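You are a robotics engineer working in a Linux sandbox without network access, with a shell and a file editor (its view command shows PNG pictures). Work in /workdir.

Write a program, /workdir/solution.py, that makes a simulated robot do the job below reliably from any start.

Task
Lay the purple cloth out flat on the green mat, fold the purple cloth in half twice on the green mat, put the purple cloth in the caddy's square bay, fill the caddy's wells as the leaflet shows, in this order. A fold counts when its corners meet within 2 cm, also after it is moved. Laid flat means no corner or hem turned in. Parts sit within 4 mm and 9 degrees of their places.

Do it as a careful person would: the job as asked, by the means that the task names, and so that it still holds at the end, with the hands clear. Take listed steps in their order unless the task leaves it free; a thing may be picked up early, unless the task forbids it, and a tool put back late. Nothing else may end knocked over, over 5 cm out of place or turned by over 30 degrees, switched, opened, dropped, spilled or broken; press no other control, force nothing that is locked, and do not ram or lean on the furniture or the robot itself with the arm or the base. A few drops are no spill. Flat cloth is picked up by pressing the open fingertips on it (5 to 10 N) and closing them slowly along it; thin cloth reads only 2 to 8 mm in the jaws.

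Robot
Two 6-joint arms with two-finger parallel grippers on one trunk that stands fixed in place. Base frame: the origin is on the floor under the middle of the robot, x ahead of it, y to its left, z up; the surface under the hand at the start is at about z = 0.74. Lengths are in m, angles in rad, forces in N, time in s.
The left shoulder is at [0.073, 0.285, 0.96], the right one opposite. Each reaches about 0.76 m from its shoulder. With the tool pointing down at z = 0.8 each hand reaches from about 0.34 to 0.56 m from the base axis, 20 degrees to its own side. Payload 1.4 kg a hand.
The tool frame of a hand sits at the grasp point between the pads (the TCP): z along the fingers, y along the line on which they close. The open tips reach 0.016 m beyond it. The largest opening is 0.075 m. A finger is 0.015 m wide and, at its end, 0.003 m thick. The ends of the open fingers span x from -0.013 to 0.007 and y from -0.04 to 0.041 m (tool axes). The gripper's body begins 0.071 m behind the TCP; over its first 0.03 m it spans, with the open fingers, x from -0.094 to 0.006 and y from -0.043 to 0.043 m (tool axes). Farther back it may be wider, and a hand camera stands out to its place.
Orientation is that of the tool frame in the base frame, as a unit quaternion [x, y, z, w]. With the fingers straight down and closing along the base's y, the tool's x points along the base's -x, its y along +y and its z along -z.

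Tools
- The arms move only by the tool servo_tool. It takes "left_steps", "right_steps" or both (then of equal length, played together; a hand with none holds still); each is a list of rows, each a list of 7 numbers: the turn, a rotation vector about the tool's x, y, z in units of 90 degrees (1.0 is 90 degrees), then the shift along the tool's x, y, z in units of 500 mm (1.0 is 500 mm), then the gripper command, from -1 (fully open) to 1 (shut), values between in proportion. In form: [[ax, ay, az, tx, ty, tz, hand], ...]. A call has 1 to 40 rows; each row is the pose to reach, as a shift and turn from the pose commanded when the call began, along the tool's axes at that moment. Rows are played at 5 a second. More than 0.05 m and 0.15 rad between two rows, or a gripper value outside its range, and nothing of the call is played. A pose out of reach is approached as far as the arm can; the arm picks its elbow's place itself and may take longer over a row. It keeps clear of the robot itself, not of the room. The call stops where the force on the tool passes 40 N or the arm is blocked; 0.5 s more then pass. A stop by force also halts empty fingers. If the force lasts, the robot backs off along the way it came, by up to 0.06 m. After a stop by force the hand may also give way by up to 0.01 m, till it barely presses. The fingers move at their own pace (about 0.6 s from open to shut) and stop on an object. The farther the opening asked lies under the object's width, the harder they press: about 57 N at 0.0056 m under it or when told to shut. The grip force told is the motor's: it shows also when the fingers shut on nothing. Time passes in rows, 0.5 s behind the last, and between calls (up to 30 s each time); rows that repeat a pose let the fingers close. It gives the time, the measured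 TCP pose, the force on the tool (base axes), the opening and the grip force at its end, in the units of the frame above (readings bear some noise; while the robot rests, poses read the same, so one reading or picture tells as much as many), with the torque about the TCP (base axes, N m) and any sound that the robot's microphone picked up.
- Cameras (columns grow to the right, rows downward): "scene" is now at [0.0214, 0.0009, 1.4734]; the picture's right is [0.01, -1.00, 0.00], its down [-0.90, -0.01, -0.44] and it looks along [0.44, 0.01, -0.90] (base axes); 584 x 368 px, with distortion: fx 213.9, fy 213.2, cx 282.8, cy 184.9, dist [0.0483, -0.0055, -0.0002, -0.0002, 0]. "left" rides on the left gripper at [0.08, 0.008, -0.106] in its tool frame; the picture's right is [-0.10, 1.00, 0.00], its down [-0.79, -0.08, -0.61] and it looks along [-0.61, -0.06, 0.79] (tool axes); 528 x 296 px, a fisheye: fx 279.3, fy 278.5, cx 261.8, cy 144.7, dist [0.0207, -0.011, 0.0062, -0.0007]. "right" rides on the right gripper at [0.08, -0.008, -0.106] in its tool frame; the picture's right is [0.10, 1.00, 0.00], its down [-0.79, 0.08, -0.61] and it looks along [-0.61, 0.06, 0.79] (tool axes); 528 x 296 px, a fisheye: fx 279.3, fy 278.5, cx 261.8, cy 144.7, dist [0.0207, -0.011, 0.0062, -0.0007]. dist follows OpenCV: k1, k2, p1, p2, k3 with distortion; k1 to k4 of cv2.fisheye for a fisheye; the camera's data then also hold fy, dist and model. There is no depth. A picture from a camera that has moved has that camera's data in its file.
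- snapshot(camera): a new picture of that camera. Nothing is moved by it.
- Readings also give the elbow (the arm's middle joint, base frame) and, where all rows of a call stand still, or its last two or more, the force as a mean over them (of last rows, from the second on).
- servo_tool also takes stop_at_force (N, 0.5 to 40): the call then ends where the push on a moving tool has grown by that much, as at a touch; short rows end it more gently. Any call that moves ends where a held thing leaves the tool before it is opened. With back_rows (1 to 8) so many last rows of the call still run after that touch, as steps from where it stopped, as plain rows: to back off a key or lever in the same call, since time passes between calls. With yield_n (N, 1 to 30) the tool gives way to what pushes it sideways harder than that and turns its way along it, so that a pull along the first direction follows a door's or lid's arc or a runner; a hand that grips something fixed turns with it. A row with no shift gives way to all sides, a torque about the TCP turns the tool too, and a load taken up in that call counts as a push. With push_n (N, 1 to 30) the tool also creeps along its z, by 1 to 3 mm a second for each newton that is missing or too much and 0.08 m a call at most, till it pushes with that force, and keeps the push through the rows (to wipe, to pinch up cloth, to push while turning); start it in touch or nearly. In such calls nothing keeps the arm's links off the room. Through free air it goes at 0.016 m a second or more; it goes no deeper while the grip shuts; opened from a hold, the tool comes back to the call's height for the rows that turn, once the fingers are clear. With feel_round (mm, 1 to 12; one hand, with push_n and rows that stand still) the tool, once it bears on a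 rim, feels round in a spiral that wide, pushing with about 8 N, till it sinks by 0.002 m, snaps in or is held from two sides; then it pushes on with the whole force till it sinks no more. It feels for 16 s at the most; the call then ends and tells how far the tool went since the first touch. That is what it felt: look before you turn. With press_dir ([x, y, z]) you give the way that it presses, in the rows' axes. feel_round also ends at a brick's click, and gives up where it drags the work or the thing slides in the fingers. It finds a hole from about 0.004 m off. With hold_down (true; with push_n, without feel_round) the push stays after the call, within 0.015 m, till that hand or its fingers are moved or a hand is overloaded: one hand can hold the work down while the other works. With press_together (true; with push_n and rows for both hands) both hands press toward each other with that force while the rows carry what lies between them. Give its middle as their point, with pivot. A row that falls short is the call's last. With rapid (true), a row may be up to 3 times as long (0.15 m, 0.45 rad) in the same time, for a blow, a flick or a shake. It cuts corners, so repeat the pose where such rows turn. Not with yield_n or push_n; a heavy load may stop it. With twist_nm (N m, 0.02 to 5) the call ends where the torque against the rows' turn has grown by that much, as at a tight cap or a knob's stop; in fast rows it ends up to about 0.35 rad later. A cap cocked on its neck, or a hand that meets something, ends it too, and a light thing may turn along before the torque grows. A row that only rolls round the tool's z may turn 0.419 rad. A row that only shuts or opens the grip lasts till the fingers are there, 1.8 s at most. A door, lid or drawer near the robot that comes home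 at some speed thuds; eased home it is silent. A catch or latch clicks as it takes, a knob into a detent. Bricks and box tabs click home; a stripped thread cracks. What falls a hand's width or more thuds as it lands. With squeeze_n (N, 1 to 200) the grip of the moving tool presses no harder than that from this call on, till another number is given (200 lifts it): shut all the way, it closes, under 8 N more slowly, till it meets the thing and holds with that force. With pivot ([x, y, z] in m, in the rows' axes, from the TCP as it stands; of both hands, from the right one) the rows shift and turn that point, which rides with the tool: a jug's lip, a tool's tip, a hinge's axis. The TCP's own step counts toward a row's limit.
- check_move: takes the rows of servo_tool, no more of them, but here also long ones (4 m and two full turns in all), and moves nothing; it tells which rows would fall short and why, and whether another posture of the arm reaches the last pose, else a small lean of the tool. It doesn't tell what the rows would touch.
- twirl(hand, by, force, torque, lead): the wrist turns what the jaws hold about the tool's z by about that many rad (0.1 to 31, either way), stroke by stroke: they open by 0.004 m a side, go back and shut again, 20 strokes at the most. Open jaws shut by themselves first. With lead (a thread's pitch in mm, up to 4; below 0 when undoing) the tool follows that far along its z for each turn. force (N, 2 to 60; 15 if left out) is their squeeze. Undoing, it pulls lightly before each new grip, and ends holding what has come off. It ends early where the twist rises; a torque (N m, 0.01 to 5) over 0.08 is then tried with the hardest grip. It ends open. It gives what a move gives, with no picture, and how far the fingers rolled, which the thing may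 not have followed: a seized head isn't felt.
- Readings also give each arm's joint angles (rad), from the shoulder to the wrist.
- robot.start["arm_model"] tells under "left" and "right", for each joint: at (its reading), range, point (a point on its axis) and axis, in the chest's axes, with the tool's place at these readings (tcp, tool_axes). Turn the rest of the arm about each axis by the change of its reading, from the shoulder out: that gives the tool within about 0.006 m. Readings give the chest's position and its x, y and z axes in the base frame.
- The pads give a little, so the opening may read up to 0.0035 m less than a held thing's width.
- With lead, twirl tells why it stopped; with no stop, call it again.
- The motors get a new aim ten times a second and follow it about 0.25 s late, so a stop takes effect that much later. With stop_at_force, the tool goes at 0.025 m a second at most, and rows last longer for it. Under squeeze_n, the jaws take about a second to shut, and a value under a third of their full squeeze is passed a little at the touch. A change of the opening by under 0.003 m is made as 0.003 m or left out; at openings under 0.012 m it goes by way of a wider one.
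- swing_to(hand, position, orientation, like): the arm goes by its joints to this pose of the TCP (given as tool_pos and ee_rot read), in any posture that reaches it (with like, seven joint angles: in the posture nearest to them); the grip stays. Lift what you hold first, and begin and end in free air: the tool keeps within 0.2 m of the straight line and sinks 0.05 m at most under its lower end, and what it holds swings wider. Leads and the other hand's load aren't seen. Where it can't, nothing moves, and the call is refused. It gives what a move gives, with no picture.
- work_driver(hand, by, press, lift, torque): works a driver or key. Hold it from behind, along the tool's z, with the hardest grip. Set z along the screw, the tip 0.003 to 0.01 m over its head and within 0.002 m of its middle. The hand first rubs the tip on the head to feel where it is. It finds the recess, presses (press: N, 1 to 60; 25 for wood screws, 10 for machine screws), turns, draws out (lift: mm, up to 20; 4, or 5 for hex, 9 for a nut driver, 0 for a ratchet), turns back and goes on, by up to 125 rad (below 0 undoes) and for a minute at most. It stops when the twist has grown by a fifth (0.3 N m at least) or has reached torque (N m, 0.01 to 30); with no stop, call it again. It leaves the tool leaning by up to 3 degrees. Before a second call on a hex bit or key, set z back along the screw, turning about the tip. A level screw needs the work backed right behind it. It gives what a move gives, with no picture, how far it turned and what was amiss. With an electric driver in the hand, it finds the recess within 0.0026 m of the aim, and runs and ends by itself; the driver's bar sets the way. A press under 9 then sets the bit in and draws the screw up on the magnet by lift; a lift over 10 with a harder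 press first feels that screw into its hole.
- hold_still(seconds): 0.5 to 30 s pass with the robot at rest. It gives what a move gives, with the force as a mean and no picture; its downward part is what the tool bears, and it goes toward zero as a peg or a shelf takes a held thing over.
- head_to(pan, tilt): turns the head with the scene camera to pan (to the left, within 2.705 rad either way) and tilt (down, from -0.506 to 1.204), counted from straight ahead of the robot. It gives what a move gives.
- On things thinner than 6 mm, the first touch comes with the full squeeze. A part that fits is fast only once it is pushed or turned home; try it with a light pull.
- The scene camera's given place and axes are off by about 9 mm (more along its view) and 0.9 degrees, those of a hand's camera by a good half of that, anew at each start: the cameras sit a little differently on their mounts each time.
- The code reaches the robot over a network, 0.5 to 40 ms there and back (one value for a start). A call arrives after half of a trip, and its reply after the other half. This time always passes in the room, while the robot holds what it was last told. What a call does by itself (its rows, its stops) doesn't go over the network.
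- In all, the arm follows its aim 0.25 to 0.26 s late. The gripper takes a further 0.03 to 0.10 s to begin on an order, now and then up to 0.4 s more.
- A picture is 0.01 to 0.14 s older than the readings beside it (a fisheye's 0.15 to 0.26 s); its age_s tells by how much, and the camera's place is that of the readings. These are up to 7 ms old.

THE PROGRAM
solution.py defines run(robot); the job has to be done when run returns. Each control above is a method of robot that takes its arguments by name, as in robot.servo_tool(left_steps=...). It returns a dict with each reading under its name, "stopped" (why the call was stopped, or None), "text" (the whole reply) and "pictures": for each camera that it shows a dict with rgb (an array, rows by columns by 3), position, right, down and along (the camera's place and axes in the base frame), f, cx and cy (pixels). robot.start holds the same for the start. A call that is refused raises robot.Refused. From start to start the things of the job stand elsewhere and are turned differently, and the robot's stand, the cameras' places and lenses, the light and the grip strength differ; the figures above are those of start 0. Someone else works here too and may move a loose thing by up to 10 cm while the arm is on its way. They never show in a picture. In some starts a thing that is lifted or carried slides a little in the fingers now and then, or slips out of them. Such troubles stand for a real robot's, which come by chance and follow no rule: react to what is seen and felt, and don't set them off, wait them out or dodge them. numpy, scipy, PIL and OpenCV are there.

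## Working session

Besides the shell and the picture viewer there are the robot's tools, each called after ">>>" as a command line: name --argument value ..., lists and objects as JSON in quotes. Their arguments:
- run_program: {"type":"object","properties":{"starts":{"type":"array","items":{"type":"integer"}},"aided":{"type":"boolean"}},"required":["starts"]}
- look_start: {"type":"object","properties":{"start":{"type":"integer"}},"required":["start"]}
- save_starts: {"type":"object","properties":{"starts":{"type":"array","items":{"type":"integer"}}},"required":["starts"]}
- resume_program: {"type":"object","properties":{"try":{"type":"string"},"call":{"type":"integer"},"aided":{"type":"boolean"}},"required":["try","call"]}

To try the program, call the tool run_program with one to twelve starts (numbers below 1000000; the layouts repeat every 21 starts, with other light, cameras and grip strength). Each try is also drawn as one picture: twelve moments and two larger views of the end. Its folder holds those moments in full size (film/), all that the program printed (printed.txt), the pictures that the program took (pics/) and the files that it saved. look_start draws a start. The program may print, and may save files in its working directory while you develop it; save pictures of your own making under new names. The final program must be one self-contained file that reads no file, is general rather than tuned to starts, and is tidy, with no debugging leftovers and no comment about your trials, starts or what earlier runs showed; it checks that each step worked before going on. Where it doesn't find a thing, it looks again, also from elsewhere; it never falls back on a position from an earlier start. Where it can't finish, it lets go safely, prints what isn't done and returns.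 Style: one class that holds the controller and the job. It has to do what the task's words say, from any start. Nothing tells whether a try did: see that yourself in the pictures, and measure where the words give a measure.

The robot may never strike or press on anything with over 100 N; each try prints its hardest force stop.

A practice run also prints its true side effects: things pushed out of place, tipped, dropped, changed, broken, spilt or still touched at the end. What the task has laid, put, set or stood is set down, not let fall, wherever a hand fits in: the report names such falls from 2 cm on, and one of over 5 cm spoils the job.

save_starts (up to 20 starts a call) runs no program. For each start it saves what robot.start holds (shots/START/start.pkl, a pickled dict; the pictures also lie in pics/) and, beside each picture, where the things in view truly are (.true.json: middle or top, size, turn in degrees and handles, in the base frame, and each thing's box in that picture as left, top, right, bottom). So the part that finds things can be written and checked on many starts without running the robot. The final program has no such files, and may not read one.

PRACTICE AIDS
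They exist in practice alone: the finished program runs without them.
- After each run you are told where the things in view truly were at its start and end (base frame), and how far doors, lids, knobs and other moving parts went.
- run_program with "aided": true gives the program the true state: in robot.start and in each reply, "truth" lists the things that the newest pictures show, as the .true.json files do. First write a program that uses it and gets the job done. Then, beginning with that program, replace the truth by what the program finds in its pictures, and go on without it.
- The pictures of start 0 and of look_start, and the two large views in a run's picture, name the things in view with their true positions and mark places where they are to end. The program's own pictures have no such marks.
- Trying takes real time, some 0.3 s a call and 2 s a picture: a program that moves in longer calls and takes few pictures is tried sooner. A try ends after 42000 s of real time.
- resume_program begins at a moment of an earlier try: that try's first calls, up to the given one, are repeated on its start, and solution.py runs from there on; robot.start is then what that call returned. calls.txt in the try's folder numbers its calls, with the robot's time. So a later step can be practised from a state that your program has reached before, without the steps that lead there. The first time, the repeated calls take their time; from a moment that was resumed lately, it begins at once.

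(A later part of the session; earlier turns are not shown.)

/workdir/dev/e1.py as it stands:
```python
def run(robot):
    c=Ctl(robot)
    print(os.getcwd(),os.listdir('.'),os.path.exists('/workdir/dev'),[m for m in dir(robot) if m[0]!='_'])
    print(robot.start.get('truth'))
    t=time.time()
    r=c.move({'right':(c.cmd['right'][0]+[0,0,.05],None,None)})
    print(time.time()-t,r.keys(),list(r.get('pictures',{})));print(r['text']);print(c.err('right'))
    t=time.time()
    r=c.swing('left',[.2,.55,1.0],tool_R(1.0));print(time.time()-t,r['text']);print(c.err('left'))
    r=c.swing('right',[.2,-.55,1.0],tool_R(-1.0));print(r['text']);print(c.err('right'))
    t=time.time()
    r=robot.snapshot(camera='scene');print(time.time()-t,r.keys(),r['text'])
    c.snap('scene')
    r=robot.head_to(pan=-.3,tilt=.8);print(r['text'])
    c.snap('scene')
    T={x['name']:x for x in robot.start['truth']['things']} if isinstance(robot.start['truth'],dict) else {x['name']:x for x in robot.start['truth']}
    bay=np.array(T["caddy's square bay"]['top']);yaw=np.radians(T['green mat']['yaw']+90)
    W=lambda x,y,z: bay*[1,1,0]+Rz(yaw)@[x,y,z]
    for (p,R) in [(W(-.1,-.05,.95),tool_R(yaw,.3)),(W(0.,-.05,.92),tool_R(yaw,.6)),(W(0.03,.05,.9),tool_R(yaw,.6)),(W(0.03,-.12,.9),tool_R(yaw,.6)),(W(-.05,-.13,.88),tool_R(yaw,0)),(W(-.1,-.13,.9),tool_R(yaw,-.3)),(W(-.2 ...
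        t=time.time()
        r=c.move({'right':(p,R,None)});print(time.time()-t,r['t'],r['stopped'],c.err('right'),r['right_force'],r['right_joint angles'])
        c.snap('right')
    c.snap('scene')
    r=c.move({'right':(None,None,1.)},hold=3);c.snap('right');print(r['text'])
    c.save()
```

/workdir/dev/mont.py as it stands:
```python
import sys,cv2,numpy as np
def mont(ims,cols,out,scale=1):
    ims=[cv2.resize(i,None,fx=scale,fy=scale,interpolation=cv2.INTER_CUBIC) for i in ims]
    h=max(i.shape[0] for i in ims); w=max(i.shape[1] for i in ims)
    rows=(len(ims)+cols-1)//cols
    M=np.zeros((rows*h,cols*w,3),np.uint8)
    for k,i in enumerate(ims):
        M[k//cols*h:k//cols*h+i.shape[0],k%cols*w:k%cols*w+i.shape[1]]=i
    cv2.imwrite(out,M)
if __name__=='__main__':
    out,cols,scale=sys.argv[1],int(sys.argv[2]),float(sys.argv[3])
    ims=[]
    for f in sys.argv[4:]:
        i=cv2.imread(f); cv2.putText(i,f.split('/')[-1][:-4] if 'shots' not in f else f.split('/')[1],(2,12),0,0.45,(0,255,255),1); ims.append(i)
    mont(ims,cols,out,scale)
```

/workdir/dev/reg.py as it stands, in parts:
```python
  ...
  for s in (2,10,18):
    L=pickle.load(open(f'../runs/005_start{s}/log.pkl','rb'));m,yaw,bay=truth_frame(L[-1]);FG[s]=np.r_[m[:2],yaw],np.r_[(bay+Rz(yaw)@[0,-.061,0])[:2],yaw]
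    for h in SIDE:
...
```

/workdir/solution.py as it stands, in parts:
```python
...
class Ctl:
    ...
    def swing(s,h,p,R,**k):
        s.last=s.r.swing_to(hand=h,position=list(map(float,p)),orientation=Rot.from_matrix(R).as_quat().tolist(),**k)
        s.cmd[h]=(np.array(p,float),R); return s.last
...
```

```bash
mkdir -p /workdir/src; cd /workdir/src; cat > p0_head.py <<'E'
"""Lay the purple cloth flat, fold it twice, stow it in the caddy and fill the caddy's wells.

The green mat anchors the frame in which everything is measured. Each hand picture is
registered on the edges of the mat and the caddy, and these registrations keep a model of
each arm's errors up to date, so that all goals can be given as true poses.
"""
from types import SimpleNamespace

import cv2
import numpy as np
from scipy.optimize import least_squares
from scipy.spatial.transform import Rotation

# ---- The robot -------------------------------------------------------------------------
SIDE = {"left": 1, "right": -1}
JOINT_RANGE = np.array([[-2.583, 3.019], [-1.536, 2.059], [0.035, 3.054],
                        [-1.536, 1.536], [0.035, 3.107], [-2.059, 2.059]])
UPPER_ARM, FOREARM, WRIST_DROP = 0.264, np.array([0.245, 0.0, 0.06]), 0.074
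WRIST_TO_TCP = np.array([0.0439, 0.0, 0.1663])
DOWN = np.diag([-1.0, 1.0, -1.0])
UP = np.array([0.0, 0.0, 1.0])
FULL_OPENING = 0.075
TIP = np.array([0.0, 0.0, 0.016])
# Outline of the finger on the +y side as the hand camera sees it; y counts from its pad.
FINGER = np.array([[0.0082, 0.0221, -0.0532], [0.0072, 0.0071, -0.0141], [0.0054, 0.0033, 0.016],
                   [0.0046, 0.0007, 0.016], [-0.0052, 0.0006, 0.016], [-0.0166, 0.0003, 0.0004],
                   [-0.0393, 0.0008, -0.0276]])
# Spread of an arm's errors: joint zeros, sag of joints 2 to 5, base place and tilt, tool place and tilt.
ARM_SPREAD = np.array([0.02, 0.03, 0.03, 0.04, 0.04, 0.04, 0.003, 0.003, 0.015, 0.015,
                       0.02, 0.02, 0.01, 0.012, 0.015, 0.02, 0.002, 0.002, 0.003, 0.007, 0.007, 0.007])

# ---- The things of the job -------------------------------------------------------------
TABLE_Z, MAT_Z, MAT_HALF = 0.74, 0.741, 0.22
# The caddy's own frame: x away from the robot, y from the wells towards the square bay.
CADDY_HALF = np.array([0.0965, 0.1575])
BAY_MIDDLE, BAY_HALF, BAY_Z, WALL_Z = np.array([0.0, 0.061]), 0.0925, 0.745, 0.77
BLOCK_Z, WELL_Z = 0.766, 0.746
WELLS = np.array([[-0.060, -0.0665, 0.026], [0.002, -0.0665, 0.023], [0.060, -0.0665, 0.020],
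                  [-0.068, -0.1265, 0.012], [-0.027, -0.1265, 0.014], [0.018, -0.1265, 0.016],
                  [0.066, -0.1265, 0.018]])
CLOTH_SIDE = 0.30


class Trouble(Exception):
    """A step did not work out."""

E
cat > p1_geo.py <<'E'

# ---- Geometry --------------------------------------------------------------------------
def turn(vector):
    return Rotation.from_rotvec(vector).as_matrix()


def turn_of(matrix):
    return Rotation.from_matrix(matrix).as_rotvec()


def about_x(angle):
    c, s = np.cos(angle), np.sin(angle)
    return np.array([[1, 0, 0], [0, c, -s], [0, s, c]])


def about_y(angle):
    c, s = np.cos(angle), np.sin(angle)
    return np.array([[c, 0, s], [0, 1, 0], [-s, 0, c]])


def about_z(angle):
    c, s = np.cos(angle), np.sin(angle)
    return np.array([[c, -s, 0], [s, c, 0], [0, 0, 1]])


def unit(vector):
    return vector / (np.linalg.norm(vector, axis=-1, keepdims=True) + 1e-12)


def wrap(angle, period=2 * np.pi):
    return (angle + period / 2) % period - period / 2


def heading(vector):
    return np.arctan2(vector[1], vector[0])


def at_height(point, z):
    return np.array([point[0], point[1], z])


def place(points, frame):
    """Points given in a frame (x, y, yaw) on the table, in the base frame."""
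    return np.asarray(points, float) @ about_z(frame[2]).T + [frame[0], frame[1], 0]


def local(points, frame):
    return (np.asarray(points, float) - [frame[0], frame[1], 0]) @ about_z(frame[2])


def tool_axes(facing, lean=0.0, roll=0.0):
    """Fingers down, rolled about the vertical, then leaning their tips towards `facing`."""
    return about_z(facing) @ about_y(-lean) @ about_z(roll) @ DOWN


def between(start, end, share):
    return (start[0] + share * (end[0] - start[0]),
            start[1] @ turn(share * turn_of(start[1].T @ end[1])))


def arm_base(hand):
    return np.array([0.06, 0.3 * SIDE[hand], 0.96])


def bearing(hand, point):
    return heading(np.asarray(point)[:2] - arm_base(hand)[:2])


def distance(hand, point):
    return np.linalg.norm(np.asarray(point)[:2] - arm_base(hand)[:2])


def forward(hand, q):
    """The TCP's place and axes, and a point and the direction of each joint's axis."""
    side, base = SIDE[hand], arm_base(hand)
    axes = about_z(-side * q[0])
    point = base + axes @ [0.02, 0, 0]
    joints = [(base, -side * UP), (point, axes[:, 1])]
    axes = axes @ about_y(q[1])
    point = point + axes @ [0, 0, UPPER_ARM]
    joints.append((point, axes[:, 1]))
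    axes = axes @ about_y(q[2] - np.pi / 2)
    point = point + axes @ FOREARM
    joints.append((point, axes[:, 1]))
    axes = axes @ about_y(q[3] - np.pi / 2)
    point = point - WRIST_DROP * axes[:, 2]
    joints.append((point, side * axes[:, 0]))
    axes = axes @ about_x(side * (q[4] - np.pi / 2))
    joints.append((point, side * axes[:, 2]))
    axes = axes @ about_z(side * q[5]) @ DOWN
    return point + axes @ WRIST_TO_TCP, axes, joints


def inverse(hand, pose):
    """Joint angles for a pose, and how far (rad) they stay inside the arm's reach."""
    side, forearm = SIDE[hand], np.linalg.norm(FOREARM)
    wrist = pose[0] - pose[1] @ WRIST_TO_TCP - arm_base(hand)
    swing = heading(wrist)
    m = about_z(-swing) @ pose[1] @ DOWN
    pitch, yaw, roll = np.arctan2(m[0, 2], m[2, 2]), np.arcsin(-m[1, 2]), np.arctan2(m[1, 0], m[1, 1])
    out = np.hypot(wrist[0], wrist[1]) - 0.02 + WRIST_DROP * np.sin(pitch)
    up = wrist[2] + WRIST_DROP * np.cos(pitch)
    span = np.hypot(out, up)
    bend = np.arccos(np.clip((span ** 2 - UPPER_ARM ** 2 - forearm ** 2) / (2 * UPPER_ARM * forearm), -1, 1))
    shoulder = np.arctan2(out, up) - np.arctan2(forearm * np.sin(bend), UPPER_ARM + forearm * np.cos(bend))
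    elbow = bend + np.arctan2(FOREARM[2], FOREARM[0])
    q = np.array([-side * swing, shoulder, elbow, pitch + np.pi - shoulder - elbow,
                  side * yaw + np.pi / 2, side * roll])
    return q, min((q - JOINT_RANGE[:, 0]).min(), (JOINT_RANGE[:, 1] - q).min(),
                  10 * (UPPER_ARM + forearm - span))


def true_pose(hand, q, errors, slopes=False):
    """Where the tool truly is at these readings; with `slopes` also the derivative by `errors`."""
    point, axes, joints = forward(hand, q)
    masses = [(1.2, (joints[1][0] + joints[2][0]) / 2), (1.0, (joints[2][0] + joints[3][0]) / 2),
              (0.4, joints[4][0]), (0.9, point + axes @ [-0.04, 0, -0.11])]
    load = np.zeros(6)
    for j in range(1, 5):
        lever = sum(mass * (middle - joints[j][0]) for mass, middle in masses[j - 1:])
        load[j] = 9.8 * (lever[0] * joints[j][1][1] - lever[1] * joints[j][1][0])
    point, axes, joints = forward(hand, q + errors[:6] + load * np.r_[0, errors[6:10], 0])
    tilt, base = turn(errors[13:16]), arm_base(hand)
    pose = (base + errors[10:13] + tilt @ (point + axes @ errors[16:19] - base),
            tilt @ axes @ turn(errors[19:22]))
    if not slopes:
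        return pose
    by_joint = np.array([np.r_[np.cross(axis, point - origin), axis] for origin, axis in joints]).T
    by_tilt = np.array([np.r_[np.cross(axis, point - base), axis] for axis in np.eye(3)]).T
    return pose, np.c_[by_joint, (by_joint * load)[:, 1:5], np.eye(6)[:, :3], by_tilt,
                       np.kron(np.eye(2), axes)]


def camera_on_tool(hand, shift):
    side = SIDE[hand]
    axes = Rotation.from_matrix(np.array([[-0.097 * side, 0.9953, 0.0], [-0.7877, -0.0768 * side, -0.6113],
                                          [-0.6084, -0.0593 * side, 0.7914]]).T).as_matrix()
    return np.array([0.0794, 0.0083 * side, -0.1055]) + shift[:3], turn(shift[3:]) @ axes


def compose(outer, inner):
    return outer[0] + outer[1] @ inner[0], outer[1] @ inner[1]


def nudged(pose, change):
    return pose[0] + change[:3], turn(change[3:6]) @ pose[1]


def outline(corners, step, closed=True, trim=0.0):
    """Points along a polygon's sides, and the sides' directions there."""
    corners = np.asarray(corners, float)
    points, directions = [], []
    for a, b in zip(corners, np.roll(corners, -1, 0) if closed else corners[1:]):
        length = np.linalg.norm(b - a) - 2 * trim
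        count = max(1, int(length / step))
        points.append(a + (trim + (np.arange(count)[:, None] + 0.5) / count * length) * unit(b - a))
        directions.append(np.tile(unit(b - a), (count, 1)))
    return np.concatenate(points), np.concatenate(directions)

E
cat > p2_vis.py <<'E'

# ---- Pictures --------------------------------------------------------------------------
def make_view(picture):
    """A picture with its lens, its pose and colour measures that do not depend on the light."""
    image = cv2.GaussianBlur(picture["rgb"].astype(np.float32), (0, 0), 0.8)
    logs, value = np.log(image + 6), image.mean(2)
    red, blue = logs[..., 0] - logs[..., 1], logs[..., 2] - logs[..., 1]
    grey = (np.abs(red) < 0.25) & (np.abs(blue) < 0.3)
    white = grey & (value >= np.percentile(value[grey], 92)) if grey.any() else ~grey
    red, blue = red - np.median(red[white]), blue - np.median(blue[white])
    axes = Rotation.from_matrix(np.c_[picture["right"], picture["down"], picture["along"]]).as_matrix()
    return SimpleNamespace(
        rgb=picture["rgb"], pose=(np.array(picture["position"], float), axes),
        focal=np.array([picture["f"], picture["fy"]]), centre=np.array([picture["cx"], picture["cy"]]),
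        lens=np.array(picture["dist"]), fisheye=picture["model"] == "fisheye",
        red=red, blue=blue, value=value / np.median(value[white]),
        colour=image / np.median(image[white], 0),
        green=((red < -0.25) & (blue < -0.02) & (blue > red)).astype(np.float32),
        purple=((red > 0.12) & (blue > 0.3)).astype(np.float32),
        hidden=np.zeros(value.shape, np.float32))


def project(view, points, pose=None):
    eye, axes = pose or view.pose
    seen, k = (np.asarray(points, float) - eye) @ axes, view.lens
    if view.fisheye:
        radius = np.hypot(seen[..., 0], seen[..., 1]) + 1e-12
        angle = np.arctan2(radius, seen[..., 2])
        a2 = np.minimum(angle ** 2, 2.2)
        flat = seen[..., :2] * (angle * (1 + a2 * (k[0] + a2 * (k[1] + a2 * (k[2] + a2 * k[3])))) / radius)[..., None]
    else:
        x, y = np.moveaxis(seen[..., :2] / np.maximum(seen[..., 2:], 1e-3), -1, 0)
        r2 = np.minimum(x * x + y * y, 5)
        gain = 1 + r2 * (k[0] + r2 * (k[1] + r2 * k[4]))
        flat = np.stack([x * gain + 2 * k[2] * x * y + k[3] * (r2 + 2 * x * x),
                         y * gain + k[2] * (r2 + 2 * y * y) + 2 * k[3] * x * y], -1)
    return flat * view.focal + view.centre


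def rays(view, pixels):
    flat = (np.asarray(pixels, float).reshape(-1, 2) - view.centre) / view.focal
    if view.fisheye:
        flat = cv2.fisheye.undistortPoints(flat[:, None], np.eye(3), view.lens)[:, 0]
    else:
        flat = cv2.undistortPoints(flat[:, None], np.eye(3), view.lens)[:, 0]
    return unit(np.c_[flat, np.ones(len(flat))]) @ view.pose[1].T


def on_plane(view, pixels, z):
    ray = rays(view, pixels)
    return view.pose[0] + ray * ((z - view.pose[0][2]) / np.minimum(ray[:, 2], -1e-3))[:, None]


def sample(image, pixels, outside=0):
    shape = pixels.shape[:-1]
    pixels = np.clip(pixels, -1e4, 1e4).astype(np.float32).reshape(shape[0], -1, 2)
    return cv2.remap(image, pixels[..., 0], pixels[..., 1], cv2.INTER_LINEAR,
                     borderMode=cv2.BORDER_CONSTANT, borderValue=outside).reshape(shape + image.shape[2:])


def grid(frame, xs, ys, z):
    x, y = np.meshgrid(xs, ys, indexing="ij")
    return place(np.stack([x, y, np.full_like(x, z)], -1), frame)


def image_normals(view, points, directions, pose=None):
    """Pixels and outward normals of an outline that runs anticlockwise in the picture."""
    pixels = project(view, points, pose)
    along = unit(project(view, points + 1e-4 * directions, pose) - pixels)
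    return pixels, np.c_[-along[:, 1], along[:, 0]]


def find_edges(view, pixels, normals, reach, kind):
    """Looks along each normal for an edge of this kind: where it is, and whether one is there."""
    steps = np.arange(-reach - 4, reach + 4.01, 0.5)
    line = pixels[:, None] + steps[None, :, None] * normals[:, None]
    value = sample(view.value, line)
    deep, inner, outer, beyond = slice(0, -16), slice(4, -12), slice(12, -4), slice(16, None)
    rise = value[:, 10:-6] - value[:, 6:-10]
    hidden = sample(view.hidden, line, 1) > 0
    ok = ~(hidden[:, inner] | hidden[:, outer] | hidden[:, 8:-8])
    cloth_or_mat = sample(view.green + view.purple, line) > 0.5
    if kind == "mat":
        ok &= (sample(view.green, line[:, deep]) > 0.5) & (value[:, beyond] > 1.35 * value[:, deep])
        ok &= (np.abs(sample(view.red, line[:, beyond])) < 0.15) & ~cloth_or_mat[:, beyond]
    elif kind == "rim":
        ok &= (value[:, inner] < 0.55) & (value[:, beyond] > np.maximum(1.5 * value[:, inner], 0.35))
        ok &= (np.abs(sample(view.blue, line[:, beyond])) < 0.15) & ~cloth_or_mat[:, deep]
    elif kind == "well":
        ok &= (value[:, outer] < 0.55) & (value[:, outer] > 1.25 * value[:, inner])
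        ok &= np.abs(sample(view.red, line[:, inner])) < 0.3
    elif kind == "brink":
        rise = -rise
        ok &= (value[:, inner] < 0.6) & (value[:, inner] > 1.3 * value[:, outer])
        ok &= np.abs(sample(view.red, line[:, inner])) < 0.3
    elif kind == "finger":
        ok = (value[:, inner] < 0.35) & (value[:, beyond] > 1.5 * value[:, inner]) & ~cloth_or_mat[:, deep]
    score = np.where(ok, rise, 0) * (1 - 0.3 * np.abs(steps[8:-8]) / reach)
    rows, best = np.arange(len(pixels)), np.clip(score.argmax(1), 1, score.shape[1] - 2)
    before, peak, after = rise[rows, best - 1], rise[rows, best], rise[rows, best + 1]
    found = (score[rows, best] > (0.015 if kind in ("well", "brink") else 0.035)) & (peak >= np.maximum(before, after))
    offset = steps[8:-8][best] + found * 0.25 * (before - after) / np.minimum(before - 2 * peak + after, -1e-6)
    return pixels + offset[:, None] * normals, found


def match_edges(view, edges, reach, pose=None):
    """Model points of which the edge was found, with the pixel found and its normal."""
    matches = [(np.zeros((0, 3)), np.zeros((0, 2)), np.zeros((0, 2)))]
    for kind, points, directions in edges:
        if len(points):
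            pixels, normals = image_normals(view, points, directions, pose)
            pixels, found = find_edges(view, pixels, normals, reach, kind)
            matches.append((points[found], pixels[found], normals[found]))
    return [np.concatenate(column) for column in zip(*matches)]


def mat_edges(frame):
    corners = np.array([[1, -1, 0], [1, 1, 0], [-1, 1, 0], [-1, -1, 0]]) * MAT_HALF + MAT_Z * UP
    return [("mat", *outline(place(corners, frame), 0.012, trim=0.008))]


def caddy_edges(frame, eye, wells=range(len(WELLS))):
    """The caddy's top edges and the rims of its wells, where they show a contrast from `eye`."""
    eye, (x, y) = local(eye, frame), CADDY_HALF
    block = outline([[-x, -0.04, BLOCK_Z], [-x, -y, BLOCK_Z], [x, -y, BLOCK_Z], [x, -0.04, BLOCK_Z]], 0.01, False, 0.005)
    walls = outline([[x, -0.03, WALL_Z], [x, y, WALL_Z], [-x, y, WALL_Z], [-x, -0.03, WALL_Z]], 0.011, False, 0.005)
    edges = []
    for (points, directions), solid in ((block, True), (walls, False)):
        facing = ((eye - points) * np.cross(directions, UP)).sum(1) / (eye[2] - points[:, 2])
        edges.append(("rim", points[facing < -0.02], directions[facing < -0.02]))
        if solid:
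            edges.append(("brink", points[facing > 0.15], directions[facing > 0.15]))
    angles = np.linspace(0, 2 * np.pi, 24, endpoint=False)
    spokes = np.c_[np.cos(angles), np.sin(angles), 0 * angles]
    for well in WELLS[list(wells)]:
        points = at_height(well, BLOCK_Z) + well[2] * spokes
        floor = points + (points - eye) * (BLOCK_Z - WELL_Z) / (eye[2] - BLOCK_Z)
        dark = np.linalg.norm(floor[:, :2] - well[:2], axis=1) > well[2] + 0.003
        edges.append(("well", points[dark], np.cross(UP, spokes[dark])))
    return [(kind, place(points, frame), directions @ about_z(frame[2]).T) for kind, points, directions in edges]


def finger_edges(opening):
    edges = []
    for side in (1, -1):
        corners = (FINGER + [0, opening / 2, 0]) * [1, side, 1]
        corners = corners if opening > 0.02 else corners[:4]
        edges.append(("finger", *outline(corners[::side], 0.0025, closed=False)))
    return edges


def hand_mask(view, mount, opening):
    """The pixels that the hand's own fingers and body cover."""
    mask = np.zeros(view.value.shape, np.uint8)
    finger = np.r_[[[0.008, 0.026, -0.075], [0.008, 0.025, -0.06]], FINGER, [[-0.06, 0, -0.055], [-0.06, 0.02, -0.075]]]
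    shapes = [(finger + [0, opening / 2, 0]) * [1, side, 1] for side in (1, -1)]
    shapes.append([[0.008, 0.06, -0.061], [0.008, -0.06, -0.061], [0.02, -0.06, -0.11], [0.02, 0.06, -0.11]])
    for shape in shapes:
        cv2.fillPoly(mask, [project(view, outline(shape, 0.004)[0], mount).round().astype(np.int32)], 1)
    return cv2.dilate(mask, np.ones((7, 7), np.uint8)).astype(np.float32)


def fit_edges(view, pose_for, edges_for, spread, reaches, change=None):
    """Finds the small change whose camera pose lays the model's edges on those of the picture.

    Gives the change, its information matrix and the number of edge points that agree.
    """
    change = np.zeros(len(spread)) if change is None else change
    for reach in reaches:
        pose = pose_for(change)
        points, pixels, normals = match_edges(view, edges_for(pose[0], reach), reach, pose)

        def misfit(trial):
            across = ((project(view, points, pose_for(trial)) - pixels) * normals).sum(1)
            across = across / max(reach / 6, 0.4)
            return np.r_[np.sign(across) * np.sqrt(np.log1p(across ** 2)), trial / spread]

        fit = least_squares(misfit, change, x_scale=spread, max_nfev=30)
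        change = fit.x
    slopes = fit.jac[:len(points)]
    return change, slopes.T @ slopes, int((np.abs(fit.fun[:len(points)]) < 1.4).sum())

E
cat > p3_ctl.py <<'E'

class Packer:
    """Controls the two arms and does the job with them."""

    def __init__(self, robot):
        self.robot = robot
        self.reply = robot.start
        self.aim = {hand: self.read_pose(hand) for hand in SIDE}
        self.opening = {hand: FULL_OPENING for hand in SIDE}
        self.errors = {hand: np.zeros(len(ARM_SPREAD)) for hand in SIDE}
        self.mount = {hand: camera_on_tool(hand, np.zeros(6)) for hand in SIDE}
        self.sightings = {hand: [] for hand in SIDE}
        self.scene_change = np.zeros(6)
        self.mat = None
        self.caddy = None
        self.filled = []

    # ---- Moving the arms ---------------------------------------------------------------
    def read_pose(self, hand):
        return (np.array(self.reply[hand + "_tool_pos"], float),
                Rotation.from_quat(self.reply[hand + "_ee_rot"]).as_matrix())

    def pose(self, hand):
        """The tool's true pose, as far as it is known."""
        return true_pose(hand, inverse(hand, self.read_pose(hand))[0], self.errors[hand])

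    def width(self, hand):
        return self.reply[hand + "_gripper_width"]

    def reading_for(self, hand, pose):
        """The pose that the arm has to read for its tool to be truly at `pose`."""
        reading = pose
        for _ in range(3):
            q = inverse(hand, reading)[0]
            read, true = forward(hand, q), true_pose(hand, q, self.errors[hand])
            reading = pose[0] + read[0] - true[0], read[1] @ true[1].T @ pose[1]
        return reading

    def margin(self, hand, pose):
        return inverse(hand, self.reading_for(hand, pose))[1]

    def play(self, paths, openings=None, **options):
        """Plays equally long lists of readings, one for each hand that moves."""
        count = len(next(iter(paths.values())))
        widths = {hand: np.broadcast_to((openings or {}).get(hand, self.opening[hand]), count) for hand in paths}
        for first in range(0, count, 40):
            steps, last = {}, min(first + 40, count) - 1
            for hand, path in paths.items():
                point, axes = self.aim[hand]
                steps[hand + "_steps"] = [
                    np.r_[turn_of(axes.T @ path[i][1]) / (np.pi / 2), axes.T @ (path[i][0] - point) / 0.5,
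                          np.clip(1 - 2 * widths[hand][i] / FULL_OPENING, -1, 1)].tolist()
                    for i in range(first, last + 1)]
            self.reply = self.robot.servo_tool(**steps, **options)
            cut_short = self.reply["stopped"] or any("out of reach" in key for key in self.reply)
            for hand, path in paths.items():
                self.aim[hand] = self.read_pose(hand) if cut_short else path[last]
                self.opening[hand] = float(widths[hand][last])
            if cut_short:
                return False
        return True

    def timed(self, routes, step):
        """Rows along routes of readings, the hands passing their n-th waypoints together."""
        rows, last = {hand: [] for hand in routes}, dict(self.aim)
        for stage in zip(*routes.values()):
            goals = dict(zip(routes, stage))
            count = max(1, *(int(np.ceil(max(np.linalg.norm(goal[0] - last[hand][0]) / step,
                                             np.linalg.norm(turn_of(last[hand][1].T @ goal[1])) / min(0.14, 6 * step))))
                             for hand, goal in goals.items()))
            for hand, goal in goals.items():
                rows[hand] += [between(last[hand], goal, (i + 1) / count) for i in range(count)]
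                last[hand] = goal
        return rows

    def follow(self, routes, step=0.03, openings=None, rest=0, **options):
        """Moves the hands in straight lines through their true poses."""
        rows = self.timed({hand: [self.reading_for(hand, pose) for pose in route]
                           for hand, route in routes.items()}, step)
        return self.play({hand: path + path[-1:] * rest for hand, path in rows.items()}, openings, **options)

    def swing(self, goals, openings=None, rest=0):
        """Moves the hands through free air, each joint turning evenly."""
        ends = {hand: (inverse(hand, self.aim[hand])[0], inverse(hand, self.reading_for(hand, goal))[0])
                for hand, goal in goals.items()}
        count = 1
        while True:
            rows = {hand: [forward(hand, q)[:2] for q in np.linspace(*ends[hand], count + 1)[1:]] for hand in goals}
            if all(np.linalg.norm(b[0] - a[0]) < 0.046 and np.linalg.norm(turn_of(a[1].T @ b[1])) < 0.145
                   for hand, path in rows.items() for a, b in zip([self.aim[hand]] + path, path)):
                return self.play({hand: path + path[-1:] * rest for hand, path in rows.items()}, openings)
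            count += 1
            if count > 80:
                raise Trouble("an arm cannot find its way")

    def settle(self, goals, tolerance=0.0015, tries=4):
        """Works off what the joints' friction leaves between the tools and their true goals."""
        for _ in range(tries):
            rows = {}
            for hand, goal in goals.items():
                now, aim = self.pose(hand), self.aim[hand]
                miss, twist = goal[0] - now[0], turn_of(goal[1] @ now[1].T)
                if np.linalg.norm(miss) > tolerance or np.linalg.norm(twist) > 12 * tolerance:
                    rows[hand] = [(aim[0] + miss, turn(twist) @ aim[1])]
            if not rows:
                return
            self.play(self.timed(rows, 0.02))

    def grip(self, openings, rows=1, **options):
        widths = {hand: np.linspace(self.opening[hand], end, rows + 1)[1:] for hand, end in openings.items()}
        return self.play({hand: [self.aim[hand]] * rows for hand in openings}, widths, **options)

    def park(self, *hands):
        """Takes the hands out of the scene camera's sight, lifting them clear first."""
        hands = hands or tuple(SIDE)
        self.rise(*hands)
        self.swing({hand: (arm_base(hand) + [0.02, 0.23 * SIDE[hand], 0.03], tool_axes(1.48 * SIDE[hand], 0.1))
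                    for hand in hands}, {hand: FULL_OPENING for hand in hands})

    def rise(self, *hands, z=0.93):
        routes = {}
        for hand in hands:
            point, axes = self.pose(hand)
            inward = unit(at_height(arm_base(hand) - point, 0))
            goals = ((at_height(point, z) + back * inward, axes) for back in np.arange(0, 0.1, 0.005))
            goal = next((goal for goal in goals if self.margin(hand, goal) > 0.02), None)
            if point[2] < z - 0.01 and goal:
                routes[hand] = [goal]
        if routes:
            self.follow(routes, 0.04)

    # ---- Looking -----------------------------------------------------------------------
    def snapshot(self, camera):
        return make_view(self.robot.snapshot(camera=camera)["pictures"][camera])

    def landmarks(self, eye, reach, caddy=True):
        edges = mat_edges(self.mat)
        if caddy and self.caddy is not None and reach < 8 and np.linalg.norm(eye[:2] - self.caddy[:2]) < 0.42:
            edges += caddy_edges(self.caddy, eye, [i for i in range(len(WELLS)) if i not in self.filled])
        return edges

    def scene(self):
        """A picture from the head, registered on the mat."""
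        view = self.snapshot("scene")
        given = view.pose

        def pose_for(change):
            return compose(given, nudged((np.zeros(3), np.eye(3)), self.scene_change + change))

        change, _, count = fit_edges(view, pose_for, lambda eye, reach: mat_edges(self.mat),
                                     np.array([0.002] * 3 + [0.004] * 3), (4, 2.5))
        view.pose = pose_for(change if count > 30 else np.zeros(6))
        return view

    def look(self, hand, learn=True, caddy=True):
        """A picture from a resting hand, registered on the mat and the caddy."""
        self.reply = self.robot.hold_still(seconds=0.5)
        view = self.snapshot(hand)
        self.register(hand, view, learn, caddy)
        return view

    def register(self, hand, view, learn=True, caddy=True, coarse=False):
        mount = self.mount[hand]
        if not hasattr(view, "joints"):
            read_axes = view.pose[1] @ camera_on_tool(hand, np.zeros(6))[1].T
            view.joints = inverse(hand, (self.read_pose(hand)[0], read_axes))[0]
            view.opening = self.width(hand)
        view.hidden = np.maximum(view.hidden, hand_mask(view, mount, view.opening))
        tool = true_pose(hand, view.joints, self.errors[hand])
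        spread, reaches = np.array([0.0025] * 3 + [0.007] * 3), (7, 4, 2.5)
        if coarse:
            spread, reaches = np.array([0.015] * 3 + [0.05] * 3), (45, 30, 18, 10, 6, 3, 2.5)
        change, weight, view.support = fit_edges(
            view, lambda change: compose(nudged(tool, change), mount),
            lambda eye, reach: self.landmarks(eye, reach, caddy), spread, reaches)
        view.tool = nudged(tool, change)
        view.pose = compose(view.tool, mount)
        if learn and view.support >= 25:
            certainty = np.linalg.inv(4 * np.linalg.inv(weight + np.diag(spread ** -2.0) / 50)
                                      + np.diag([0.0008] * 3 + [0.002] * 3) ** 2)
            self.sightings[hand].append((view.joints, view.tool, np.linalg.cholesky(certainty).T))
            self.fit_arm(hand)

    def fit_arm(self, hand):
        errors = self.errors[hand]
        for _ in range(3):
            slopes, misses = [np.diag(1 / ARM_SPREAD)], [-errors / ARM_SPREAD]
            for q, seen, weight in self.sightings[hand][-40:]:
                pose, slope = true_pose(hand, q, errors, slopes=True)
                miss = weight @ np.r_[seen[0] - pose[0], turn_of(seen[1] @ pose[1].T)]
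                trust = 1 / np.sqrt(1 + miss @ miss / 12)
                slopes.append(trust * weight @ slope)
                misses.append(trust * miss)
            errors = errors + np.linalg.lstsq(np.concatenate(slopes), np.concatenate(misses), rcond=None)[0]
        self.errors[hand] = errors

    def viewpoint(self, hand, target, away=0.3, roll=0.0, lowest=0.88, slant=None):
        """A reachable pose from which the hand's camera sees `target` just clear of the fingertips."""
        facing, options = bearing(hand, target), []
        eye, lens = self.mount[hand]
        sight = unit(lens @ [0, -0.27, 1])
        for lean in np.arange(-0.7, 0.75, 0.05):
            for extra in np.arange(0, 0.2, 0.02):
                axes = tool_axes(facing, lean, roll)
                point = target - axes @ (eye + (away + extra) * sight)
                if point[2] >= lowest and point[0] > 0.2 and distance(hand, point) > 0.17 and inverse(hand, (point, axes))[1] > 0.15:
                    tilt = np.arccos(-(axes @ sight)[2])
                    options.append((abs(tilt - (slant or 0)) + 3 * extra, len(options), (point, axes)))
                    break
        return min(options)[2] if options else None

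    def find_mat(self):
        """Turns the head till the mat is found, then centres it between mat and caddy."""
        for pan in (0.0, 0.6, -0.6):
            self.reply = self.robot.head_to(pan=pan, tilt=1.0)
            view = self.snapshot("scene")
            steps = np.arange(-1.0, 1.0, 0.004)
            points = grid((0, 0, 0), steps[steps > 0.05], steps, MAT_Z)
            green = cv2.morphologyEx((sample(view.green, project(view, points)) > 0.5).astype(np.uint8),
                                     cv2.MORPH_OPEN, np.ones((5, 5), np.uint8))
            count, labels, stats, _ = cv2.connectedComponentsWithStats(green)
            if count < 2 or stats[1:, 4].max() * 0.004 ** 2 < 0.08:
                continue
            patch = points[labels == 1 + stats[1:, 4].argmax()]
            yaw = wrap(np.radians(cv2.minAreaRect(patch[:, :2].astype(np.float32))[2]), np.pi / 2)
            square = local(patch, (0, 0, yaw))
            middle = place([square[:, 0].max() - MAT_HALF, square[:, 1].min() + MAT_HALF, 0], (0, 0, yaw))
            self.mat = np.r_[middle[:2], yaw]
            focus = place([0, -0.2, TABLE_Z], self.mat)
            self.reply = self.robot.head_to(pan=float(heading(focus)), tilt=1.0)
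            self.reply = self.robot.hold_still(seconds=0.5)
            view = self.snapshot("scene")
            given, frame = view.pose, self.mat

            def pose_for(change):
                eye, axes = compose(given, nudged((np.zeros(3), np.eye(3)), change))
                moved = frame + change[6:]
                return place(local(eye, moved), frame), about_z(-change[8]) @ axes

            change, _, count = fit_edges(view, pose_for, lambda eye, reach: mat_edges(frame),
                                         np.array([0.007] * 3 + [0.01] * 3 + [0.05, 0.05, 0.1]), (12, 7, 4, 2.5))
            if count > 60:
                self.mat, self.scene_change = frame + change[6:], change[:6]
                return
        raise Trouble("the green mat is not to be seen")

    def calibrate(self, hand):
        """Learns how the camera sits on the hand and how the arm errs, from views of the mat."""
        corner = place([-0.08, -0.1 if hand == "left" else -0.22, MAT_Z], self.mat)
        shots = [(corner, 0.36, 0.0, 0.6), (corner, 0.36, 1.0, 0.6), (corner, 0.36, -1.0, 0.6),
                 (place([0.18, -0.2, MAT_Z], self.mat), 0.3, 0.0, 0.8),
                 (place([0.16, 0.16 if hand == "left" else -0.2, MAT_Z], self.mat), 0.3, 0.5 * SIDE[hand], 0.5),
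                 (place([-0.15, -0.2, MAT_Z], self.mat), 0.3, -0.4, 0.3)]
        views = []
        for target, away, roll, slant in shots:
            pose = self.viewpoint(hand, target, away, roll, 0.9, slant)
            if pose is not None:
                self.swing({hand: pose}, {hand: 0.0 if len(views) % 2 else FULL_OPENING}, rest=2)
                view = self.snapshot(hand)
                read_axes = view.pose[1] @ camera_on_tool(hand, np.zeros(6))[1].T
                view.joints, view.opening = inverse(hand, (self.read_pose(hand)[0], read_axes))[0], self.width(hand)
                views.append(view)
        shift, spread = np.zeros(6), np.array([0.004] * 3 + [0.006] * 3)
        for reach in (22, 12, 6, 3, 2):
            matches = [(view, *match_edges(view, finger_edges(view.opening), reach, camera_on_tool(hand, shift)))
                       for view in views]

            def misfit(trial):
                mount = camera_on_tool(hand, trial)
                return np.concatenate([((project(view, points, mount) - pixels) * normals).sum(1) * 4 / reach
                                       for view, points, pixels, normals in matches] + [trial / spread])

            shift = least_squares(misfit, shift, loss="soft_l1", x_scale=spread).x
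        self.mount[hand] = camera_on_tool(hand, shift)
        for coarse in (True, True, False):
            self.sightings[hand] = []
            for view in views:
                self.register(hand, view, caddy=False, coarse=coarse)
        if len(self.sightings[hand]) < 3:
            raise Trouble(f"the {hand} hand's camera does not find the mat")
        return views
E
cat > /workdir/dev/devtools.py <<'E'

# ======== development harness ========
import pickle, os, sys, time, traceback
np.set_printoptions(precision=4,suppress=True,linewidth=170)
_dbg=open('dbg.txt','w') if not globals().get('OFFLINE') else sys.stdout
def D(*a): print(*a,file=_dbg,flush=True)
class Spy:
    def __init__(s,robot): s.r=robot; s.start=robot.start; s.Refused=robot.Refused; s.n=0; s.pics=[]; s.truth={}; s.take(robot.start); s.job=None
    def take(s,r):
        for t in r.get('truth') or []: s.truth[t['name']]=t
    def __getattr__(s,k):
        def f(**a):
            r=getattr(s.r,k)(**a); s.n+=1; s.take(r)
            if k=='snapshot': s.pics.append(dict(n=s.n,cam=a['camera'],pic=r['pictures'][a['camera']],reply={k:v for k,v in s.job.reply.items() if k!='pictures'},truth=r.get('truth')))
            elif r.get('stopped') or any('out of reach' in x for x in r): D('  !',s.n,k,r.get('stopped'),[(x,r[x]) for x in r if 'out of reach' in x])
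            return r
        return f
def state(j): return {k:v for k,v in j.__dict__.items() if k not in('robot','reply')}
def mark(j,tag):
    pickle.dump(state(j),open(f'state_{tag}.pkl','wb')); D('MARK',tag,'call',j.robot.n,'t',j.reply['t'])
def restore(j,path):
    j.__dict__.update(pickle.load(open(path,'rb')))
def keep(j,view,tag=''):
    j.robot.pics[-1].update(pose=view.pose,tag=tag,hidden=view.hidden>0,tool=getattr(view,'tool',None),mat=j.mat,caddy=j.caddy); return view
def true_mat(j):
    T=j.robot.truth; m=np.array(T['green mat']['top']); d=np.array(T["caddy's square bay"]['top'])-m
    if not hasattr(j,'tm'): j.tm=np.r_[m[:2],heading(d)-np.arctan2(-.479,.030)]
    return j.tm
def mine(j,P): return place(local(P,true_mat(j)),j.mat)
def cloth(j,tag=''):
    keep(j,j.scene(),tag); c=j.robot.truth.get('purple cloth')
    if c: D(tag,'corners',np.round(local(c['own_corners'],true_mat(j))*1e3).astype(int).tolist(),'open',c['lies_open'],'top',c['top_z']); return mine(j,c['own_corners'])
def run(robot):
    spy=Spy(robot); j=Packer(spy); spy.job=j
    try: experiment(j)
    except Exception: D(traceback.format_exc()); print(traceback.format_exc()[-600:])
    pickle.dump(spy.pics,open('log.pkl','wb')); mark(j,'end')
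E
cat > /workdir/mk.sh <<'E'
#!/bin/bash
# usage: mk.sh [experiment file]
cd /workdir
if [ -n "$1" ]; then cat src/p*.py dev/devtools.py "$@" > solution.py; else cat src/p*.py src/tail.py > solution.py; fi
python3 -m py_compile solution.py
E
chmod +x /workdir/mk.sh; cd /workdir; cat > dev/L.py <<'E'
import glob,json,sys,os
OFFLINE=True
for f in sorted(glob.glob('/workdir/src/p*.py'))+['/workdir/dev/devtools.py']: exec(compile(open(f).read(),f,'exec'))
sys.path.insert(0,'/workdir/dev')
from mont import mont
def bgr(i): return np.ascontiguousarray(i[...,::-1])
def dots(img,uv,col=(0,255,255),r=1):
    for u in np.reshape(uv,(-1,2)):
        if np.abs(u).max()<4000: cv2.circle(img,(int(u[0]*16),int(u[1]*16)),int(r*10),col,-1,cv2.LINE_AA,4)
    return img
def last(n=0): return sorted(glob.glob('/workdir/runs/*_start*'),key=os.path.getmtime)[-1-n]
def load(d=None): return pickle.load(open((d or last())+'/log.pkl','rb'))
def vw(e):
    v=make_view(e['pic']); v.pose=e.get('pose',v.pose)
    if 'hidden' in e: v.hidden=e['hidden'].astype(np.float32)
    return v
def label(i,t): cv2.putText(i,str(t),(2,12),0,.45,(0,255,255),1); return i
E
cat > dev/show.py <<'E'
# show.py rundir cols scale [tag filter]: tagged pictures; scene pictures are cropped to the mat
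from L import *
d=sys.argv[1];d=last() if d=='-' else d;ims=[]
for e in load(d):
    if not e.get('tag') or (len(sys.argv)>4 and not any(k in e['tag'] for k in sys.argv[4:])): continue
    i=bgr(e['pic']['rgb'])
    if e['cam']=='scene':
        v=vw(e);c=project(v,place([-.03,-.12,.8],e['mat']));k=296/(v.focal[0]*.72)
        i=cv2.warpAffine(i,np.array([[k,0,264-k*c[0]],[0,k,148-k*c[1]]]),(528,296),flags=cv2.INTER_CUBIC)
    else: i=np.ascontiguousarray(i[::-1,::-1])
    ims.append(label(i,e['tag']))
mont(ims,int(sys.argv[2]),'/workdir/view/a.png',float(sys.argv[3]))
E
cat > dev/e3.py <<'E'
def experiment(j):
    j.park(); j.find_mat(); D('mat',j.mat,true_mat(j),j.scene_change)
    for h in SIDE:
        t=time.time(); V=j.calibrate(h); D(h,[v.support for v in V],np.round(j.errors[h]*1e3).astype(int),j.mount[h][0],time.time()-t)
        for q,seen,w in j.sightings[h]:
            p=true_pose(h,q,j.errors[h]); D('   ',(seen[0]-p[0])*1e3,turn_of(seen[1]@p[1].T)*1e3)
        j.park(h)
    cloth(j,'start'); mark(j,'cal')
E
./mk.sh dev/e3.py
```

```text
(no output)
```

>>> run_program --starts '[10]' --aided true

```text
start 10: the program ran to its end; ended at 54 s after 35 calls; force stops 0; side effects: none; picture: runs/006_start10/film.png
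truly, at the start (base frame, m): purple cloth middle [0.482, 0.069, 0.749], its own corners [[0.571, 0.008, 0.762], [0.306, 0.12, 0.766], [0.362, 0.109, 0.748], [0.652, 0.096, 0.743]], 43% lying open; green mat top [0.548, 0.356, 0.741], turned -93.0 degrees; caddy's square bay top [0.554, -0.123, 0.745], turned -93.0 degrees; wax tin middle [0.314, -0.125, 0.76], turned -27.0 degrees; chrome paste tin middle [0.35, -0.248, 0.76], turned -39.0 degrees; alloy polish bottle middle [0.312, -0.05, 0.782], turned 32.0 degrees; touch-up paint bottle middle [0.354, -0.328, 0.77], turned 153.0 degrees; visor spray bottle middle [0.404, -0.327, 0.785], turned -62.0 degrees; saddle soap bottle middle [0.417, -0.05, 0.78], turned 150.0 degrees; spoke brush middle [0.394, -0.154, 0.777], turned 117.0 degrees; caddy middle [0.551, -0.184, 0.755], turned -93.0 degrees; polishing kit leaflet middle [0.779, -0.16, 0.873], turned -96.0 degrees
truly, at the end (base frame, m): purple cloth middle [0.482, 0.069, 0.749], its own corners [[0.571, 0.008, 0.762], [0.306, 0.12, 0.766], [0.362, 0.109, 0.748], [0.652, 0.096, 0.743]], 43% lying open; green mat top [0.548, 0.356, 0.741], turned -93.0 degrees; caddy's square bay top [0.554, -0.123, 0.745], turned -93.0 degrees; wax tin middle [0.314, -0.125, 0.76], turned -27.0 degrees; chrome paste tin middle [0.35, -0.248, 0.76], turned -39.0 degrees; alloy polish bottle middle [0.312, -0.05, 0.782], turned 32.0 degrees; touch-up paint bottle middle [0.354, -0.328, 0.77], turned 153.0 degrees; visor spray bottle middle [0.404, -0.327, 0.785], turned -62.0 degrees; saddle soap bottle middle [0.417, -0.05, 0.78], turned 150.0 degrees; spoke brush middle [0.394, -0.154, 0.777], turned 117.0 degrees; orange t-shirt middle [0.423, 0.751, 0.778],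 its own corners (two of the hem, then the upper outer ends) [[0.349, 0.754, 0.741], [0.421, 0.764, 0.741], [0.472, 0.653, 0.741], [0.377, 0.836, 0.741]], the middle of its top edge [0.501, 0.737, 0.747], 19% lying open
```

```bash
cd /workdir; d=$(ls -td runs/*/ | head -1); echo $d; cat $d/dbg.txt
```

```text
runs/006_start10/
mat [ 0.539   0.3475 -0.05  ] [ 0.548  0.356 -0.05 ] [-0.0002  0.004   0.0056  0.0154 -0.0023  0.0011]
left [85, 89, 61, 43, 52, 57] [  2 -19  10 -21  19  15   1   1   5   0 -10 -10  -4  -1 -11  -2  -1   0  -2   2 -10   0] [ 0.0847  0.0103 -0.1113] 26.501708984375
    [0.1289 0.133  0.6282] [-1.1171 -0.9347  1.2702]
    [0.1018 0.8015 0.4609] [-1.7159  1.9018  0.0949]
    [-0.159  -0.4546  0.4728] [ 2.0178  1.641  -2.1317]
    [-3.2995  1.733   2.5654] [-1.4234 -0.9233 -0.8124]
    [-1.1823 -0.1217 -0.542 ] [-0.3935 -4.5658 -4.1727]
    [ 0.1339  0.1991 -0.164 ] [-0.829  -0.1366  0.0667]
right [78, 92, 80, 74, 63, 97] [  3   3   4  48  25 -48   2   0  10   2   5 -10   1  -3 -11   3  -2   0  -1  -6  -7  -2] [ 0.0785 -0.0114 -0.1037] 31.307910442352295
    [-0.4086 -0.1872  0.2919] [0.2454 0.4538 0.108 ]
    [ 0.3723  0.3383 -0.1306] [-0.5675 -0.7509  1.859 ]
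    [ 0.2534 -0.1313  0.1532] [-0.3308  1.192  -2.1867]
    [-1.8268  0.3753 -1.1671] [2.2651 0.7472 3.4605]
    [ 0.6281 -0.2324  0.0845] [-0.8153 -3.8007 -1.1189]
    [ 0.376  -0.1325  0.7931] [-0.8229  0.8686 -0.2301]
start corners [[40, -346, 762], [-230, -248, 766], [-173, -256, 748], [117, -254, 743]] open 0.43 top 0.766
MARK cal call 35 t 54.3
MARK end call 35 t 54.3
```

```bash
cd /workdir; cat > dev/cl.py <<'E'
def best_axes(j,hand,tip,closing,z=(0.745,0.83),maxlean=.75,want=.1,flip=None):
    """closing: heading of the closing line (mod pi)"""
    f=bearing(hand,tip); out=[]
    for k in range(-2,3):
        x=closing-np.pi/2+k*np.pi
        if abs(x-f)>2.2 or (flip is not None and np.sign(x-f)!=flip): continue
        for lean in np.arange(-.3,maxlean,.05):
            R=tool_axes(f,lean,x-f)
            if min(j.margin(hand,(at_height(tip,zz)-R@TIP,R)) for zz in z)>want: out.append((abs(lean)+.05*abs(x-f),len(out),R,lean,x-f))
    o=min(out); D('axes',hand,'lean %.2f roll %.2f'%o[3:]); return o[2]
def tp(tip,R): return (np.array(tip)-R@TIP,R)
def rep(j,h,tag=''):
    p,R=j.pose(h); D(tag,h,'tip',np.round(local(p+R@TIP,j.mat)*1e3,1),'w %.4f'%j.width(h),'F',j.reply[h+'_force'],'ff',j.reply[h+'_finger_force'],'aim-read',np.round((j.aim[h][0]-j.read_pose(h)[0])*1e3,1))
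def pinch(j,h,tip,R,w=.04,force=5,z=.746,look=True,n=8):
    j.swing({h:tp(at_height(tip,.85),R)},{h:w})
    j.follow({h:[tp(at_height(tip,.78),R)]}); j.settle({h:tp(at_height(tip,.78),R)})
    if look: keep(j,j.look(h),h+' above')
    j.follow({h:[tp(at_height(tip,z),R)]},.01); rep(j,h,'down')
    j.play({h:[j.aim[h]]*(6+n+3)},{h:np.r_[[w]*6,np.linspace(w,0,n),0,0,0]},push_n=force); rep(j,h,'pinched')
    D([ (k,v) for k,v in j.reply.items() if not k.startswith(('left_','right_','chest','head','text','truth','pictures','right joints','left joints'))])
    p,R2=j.pose(h)
    j.follow({h:[tp(at_height(tip,.785),R)]},.01); rep(j,h,'lifted')
    if look: keep(j,j.look(h),h+' pinched')
E
cat > dev/e4.py <<'E'
def experiment(j):
    restore(j,'/workdir/runs/006_start10/state_cal.pkl')
    j.robot.truth.update({t['name']:t for t in pickle.load(open('/workdir/runs/006_start10/log.pkl','rb'))[-1]['truth']})
    A,B,C,Dd=cloth(j,'start')
    u=unit(at_height(A-B,0)); n=np.cross(UP,u)
    a=A-.012*u+.012*n; b=B+.015*u+.004*n
    Ra=best_axes(j,'right',a,heading(n)); pinch(j,'right',a,Ra); cloth(j,'A')
    Rb=best_axes(j,'left',b,heading(n)); pinch(j,'left',b,Rb); cloth(j,'B')
    mark(j,'pinched')
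    for k,(z,ang,c) in enumerate([(.86,0,(-.12,-.29)),(.95,-.4,(-.12,-.28)),(1.05,-.9,(-.14,-.22)),(1.08,-1.22,(-.14,-.1))]):
        d=about_z(ang)@u*.13; m=place([*c,z],j.mat)
        G={'right':m+d,'left':m-d}; P={}
        for h in G:
            R=best_axes(j,h,G[h],heading(n)+ang,z=(z,),maxlean=1.2); P[h]=[tp(G[h],R)]
        j.follow(P,.02); cloth(j,'up%d'%k); rep(j,'left'); rep(j,'right')
    keep(j,j.look('left',learn=False),'L'); keep(j,j.look('right',learn=False),'R')
E
./mk.sh dev/cl.py dev/e4.py; cat > dbg.sh <<'E'
#!/bin/bash
cd /workdir; for d in $(ls -td runs/*_start*/ | head -${1:-1} | tac); do echo "== $d"; cat $d/dbg.txt; done
E
chmod +x dbg.sh
```

```text
(no output)
```

>>> resume_program --try "runs/006_start10" --call 35 --aided true

```text
start 10: the program ran to its end; ended at 104 s after 35 calls; force stops 0; side effects: pk cloth is still touched; picture: runs/007_start10/film.png
truly, at the start (base frame, m): purple cloth middle [0.482, 0.069, 0.749], its own corners [[0.571, 0.008, 0.762], [0.306, 0.12, 0.766], [0.362, 0.109, 0.748], [0.652, 0.096, 0.743]], 43% lying open; green mat top [0.548, 0.356, 0.741], turned -93.0 degrees; caddy's square bay top [0.554, -0.123, 0.745], turned -93.0 degrees; wax tin middle [0.314, -0.125, 0.76], turned -27.0 degrees; chrome paste tin middle [0.35, -0.248, 0.76], turned -39.0 degrees; alloy polish bottle middle [0.312, -0.05, 0.782], turned 32.0 degrees; touch-up paint bottle middle [0.354, -0.328, 0.77], turned 153.0 degrees; visor spray bottle middle [0.404, -0.327, 0.785], turned -62.0 degrees; saddle soap bottle middle [0.417, -0.05, 0.78], turned 150.0 degrees; spoke brush middle [0.394, -0.154, 0.777], turned 117.0 degrees; caddy middle [0.551, -0.184, 0.755], turned -93.0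 degrees; polishing kit leaflet middle [0.779, -0.16, 0.873], turned -96.0 degrees
truly, at the end (base frame, m): purple cloth middle [0.389, 0.202, 1.041], its own corners [[0.384, 0.144, 1.094], [0.396, 0.372, 1.11], [0.367, 0.284, 1.028], [0.424, 0.199, 0.985]], 19% lying open; green mat top [0.548, 0.356, 0.741], turned -93.0 degrees; caddy's square bay top [0.554, -0.123, 0.745], turned -93.0 degrees; wax tin middle [0.314, -0.125, 0.76], turned -27.0 degrees; chrome paste tin middle [0.35, -0.248, 0.76], turned -39.0 degrees; alloy polish bottle middle [0.312, -0.05, 0.782], turned 32.0 degrees; visor spray bottle middle [0.404, -0.327, 0.785], turned -62.0 degrees; saddle soap bottle middle [0.417, -0.05, 0.78], turned 150.0 degrees; spoke brush middle [0.394, -0.154, 0.777], turned 117.0 degrees
```

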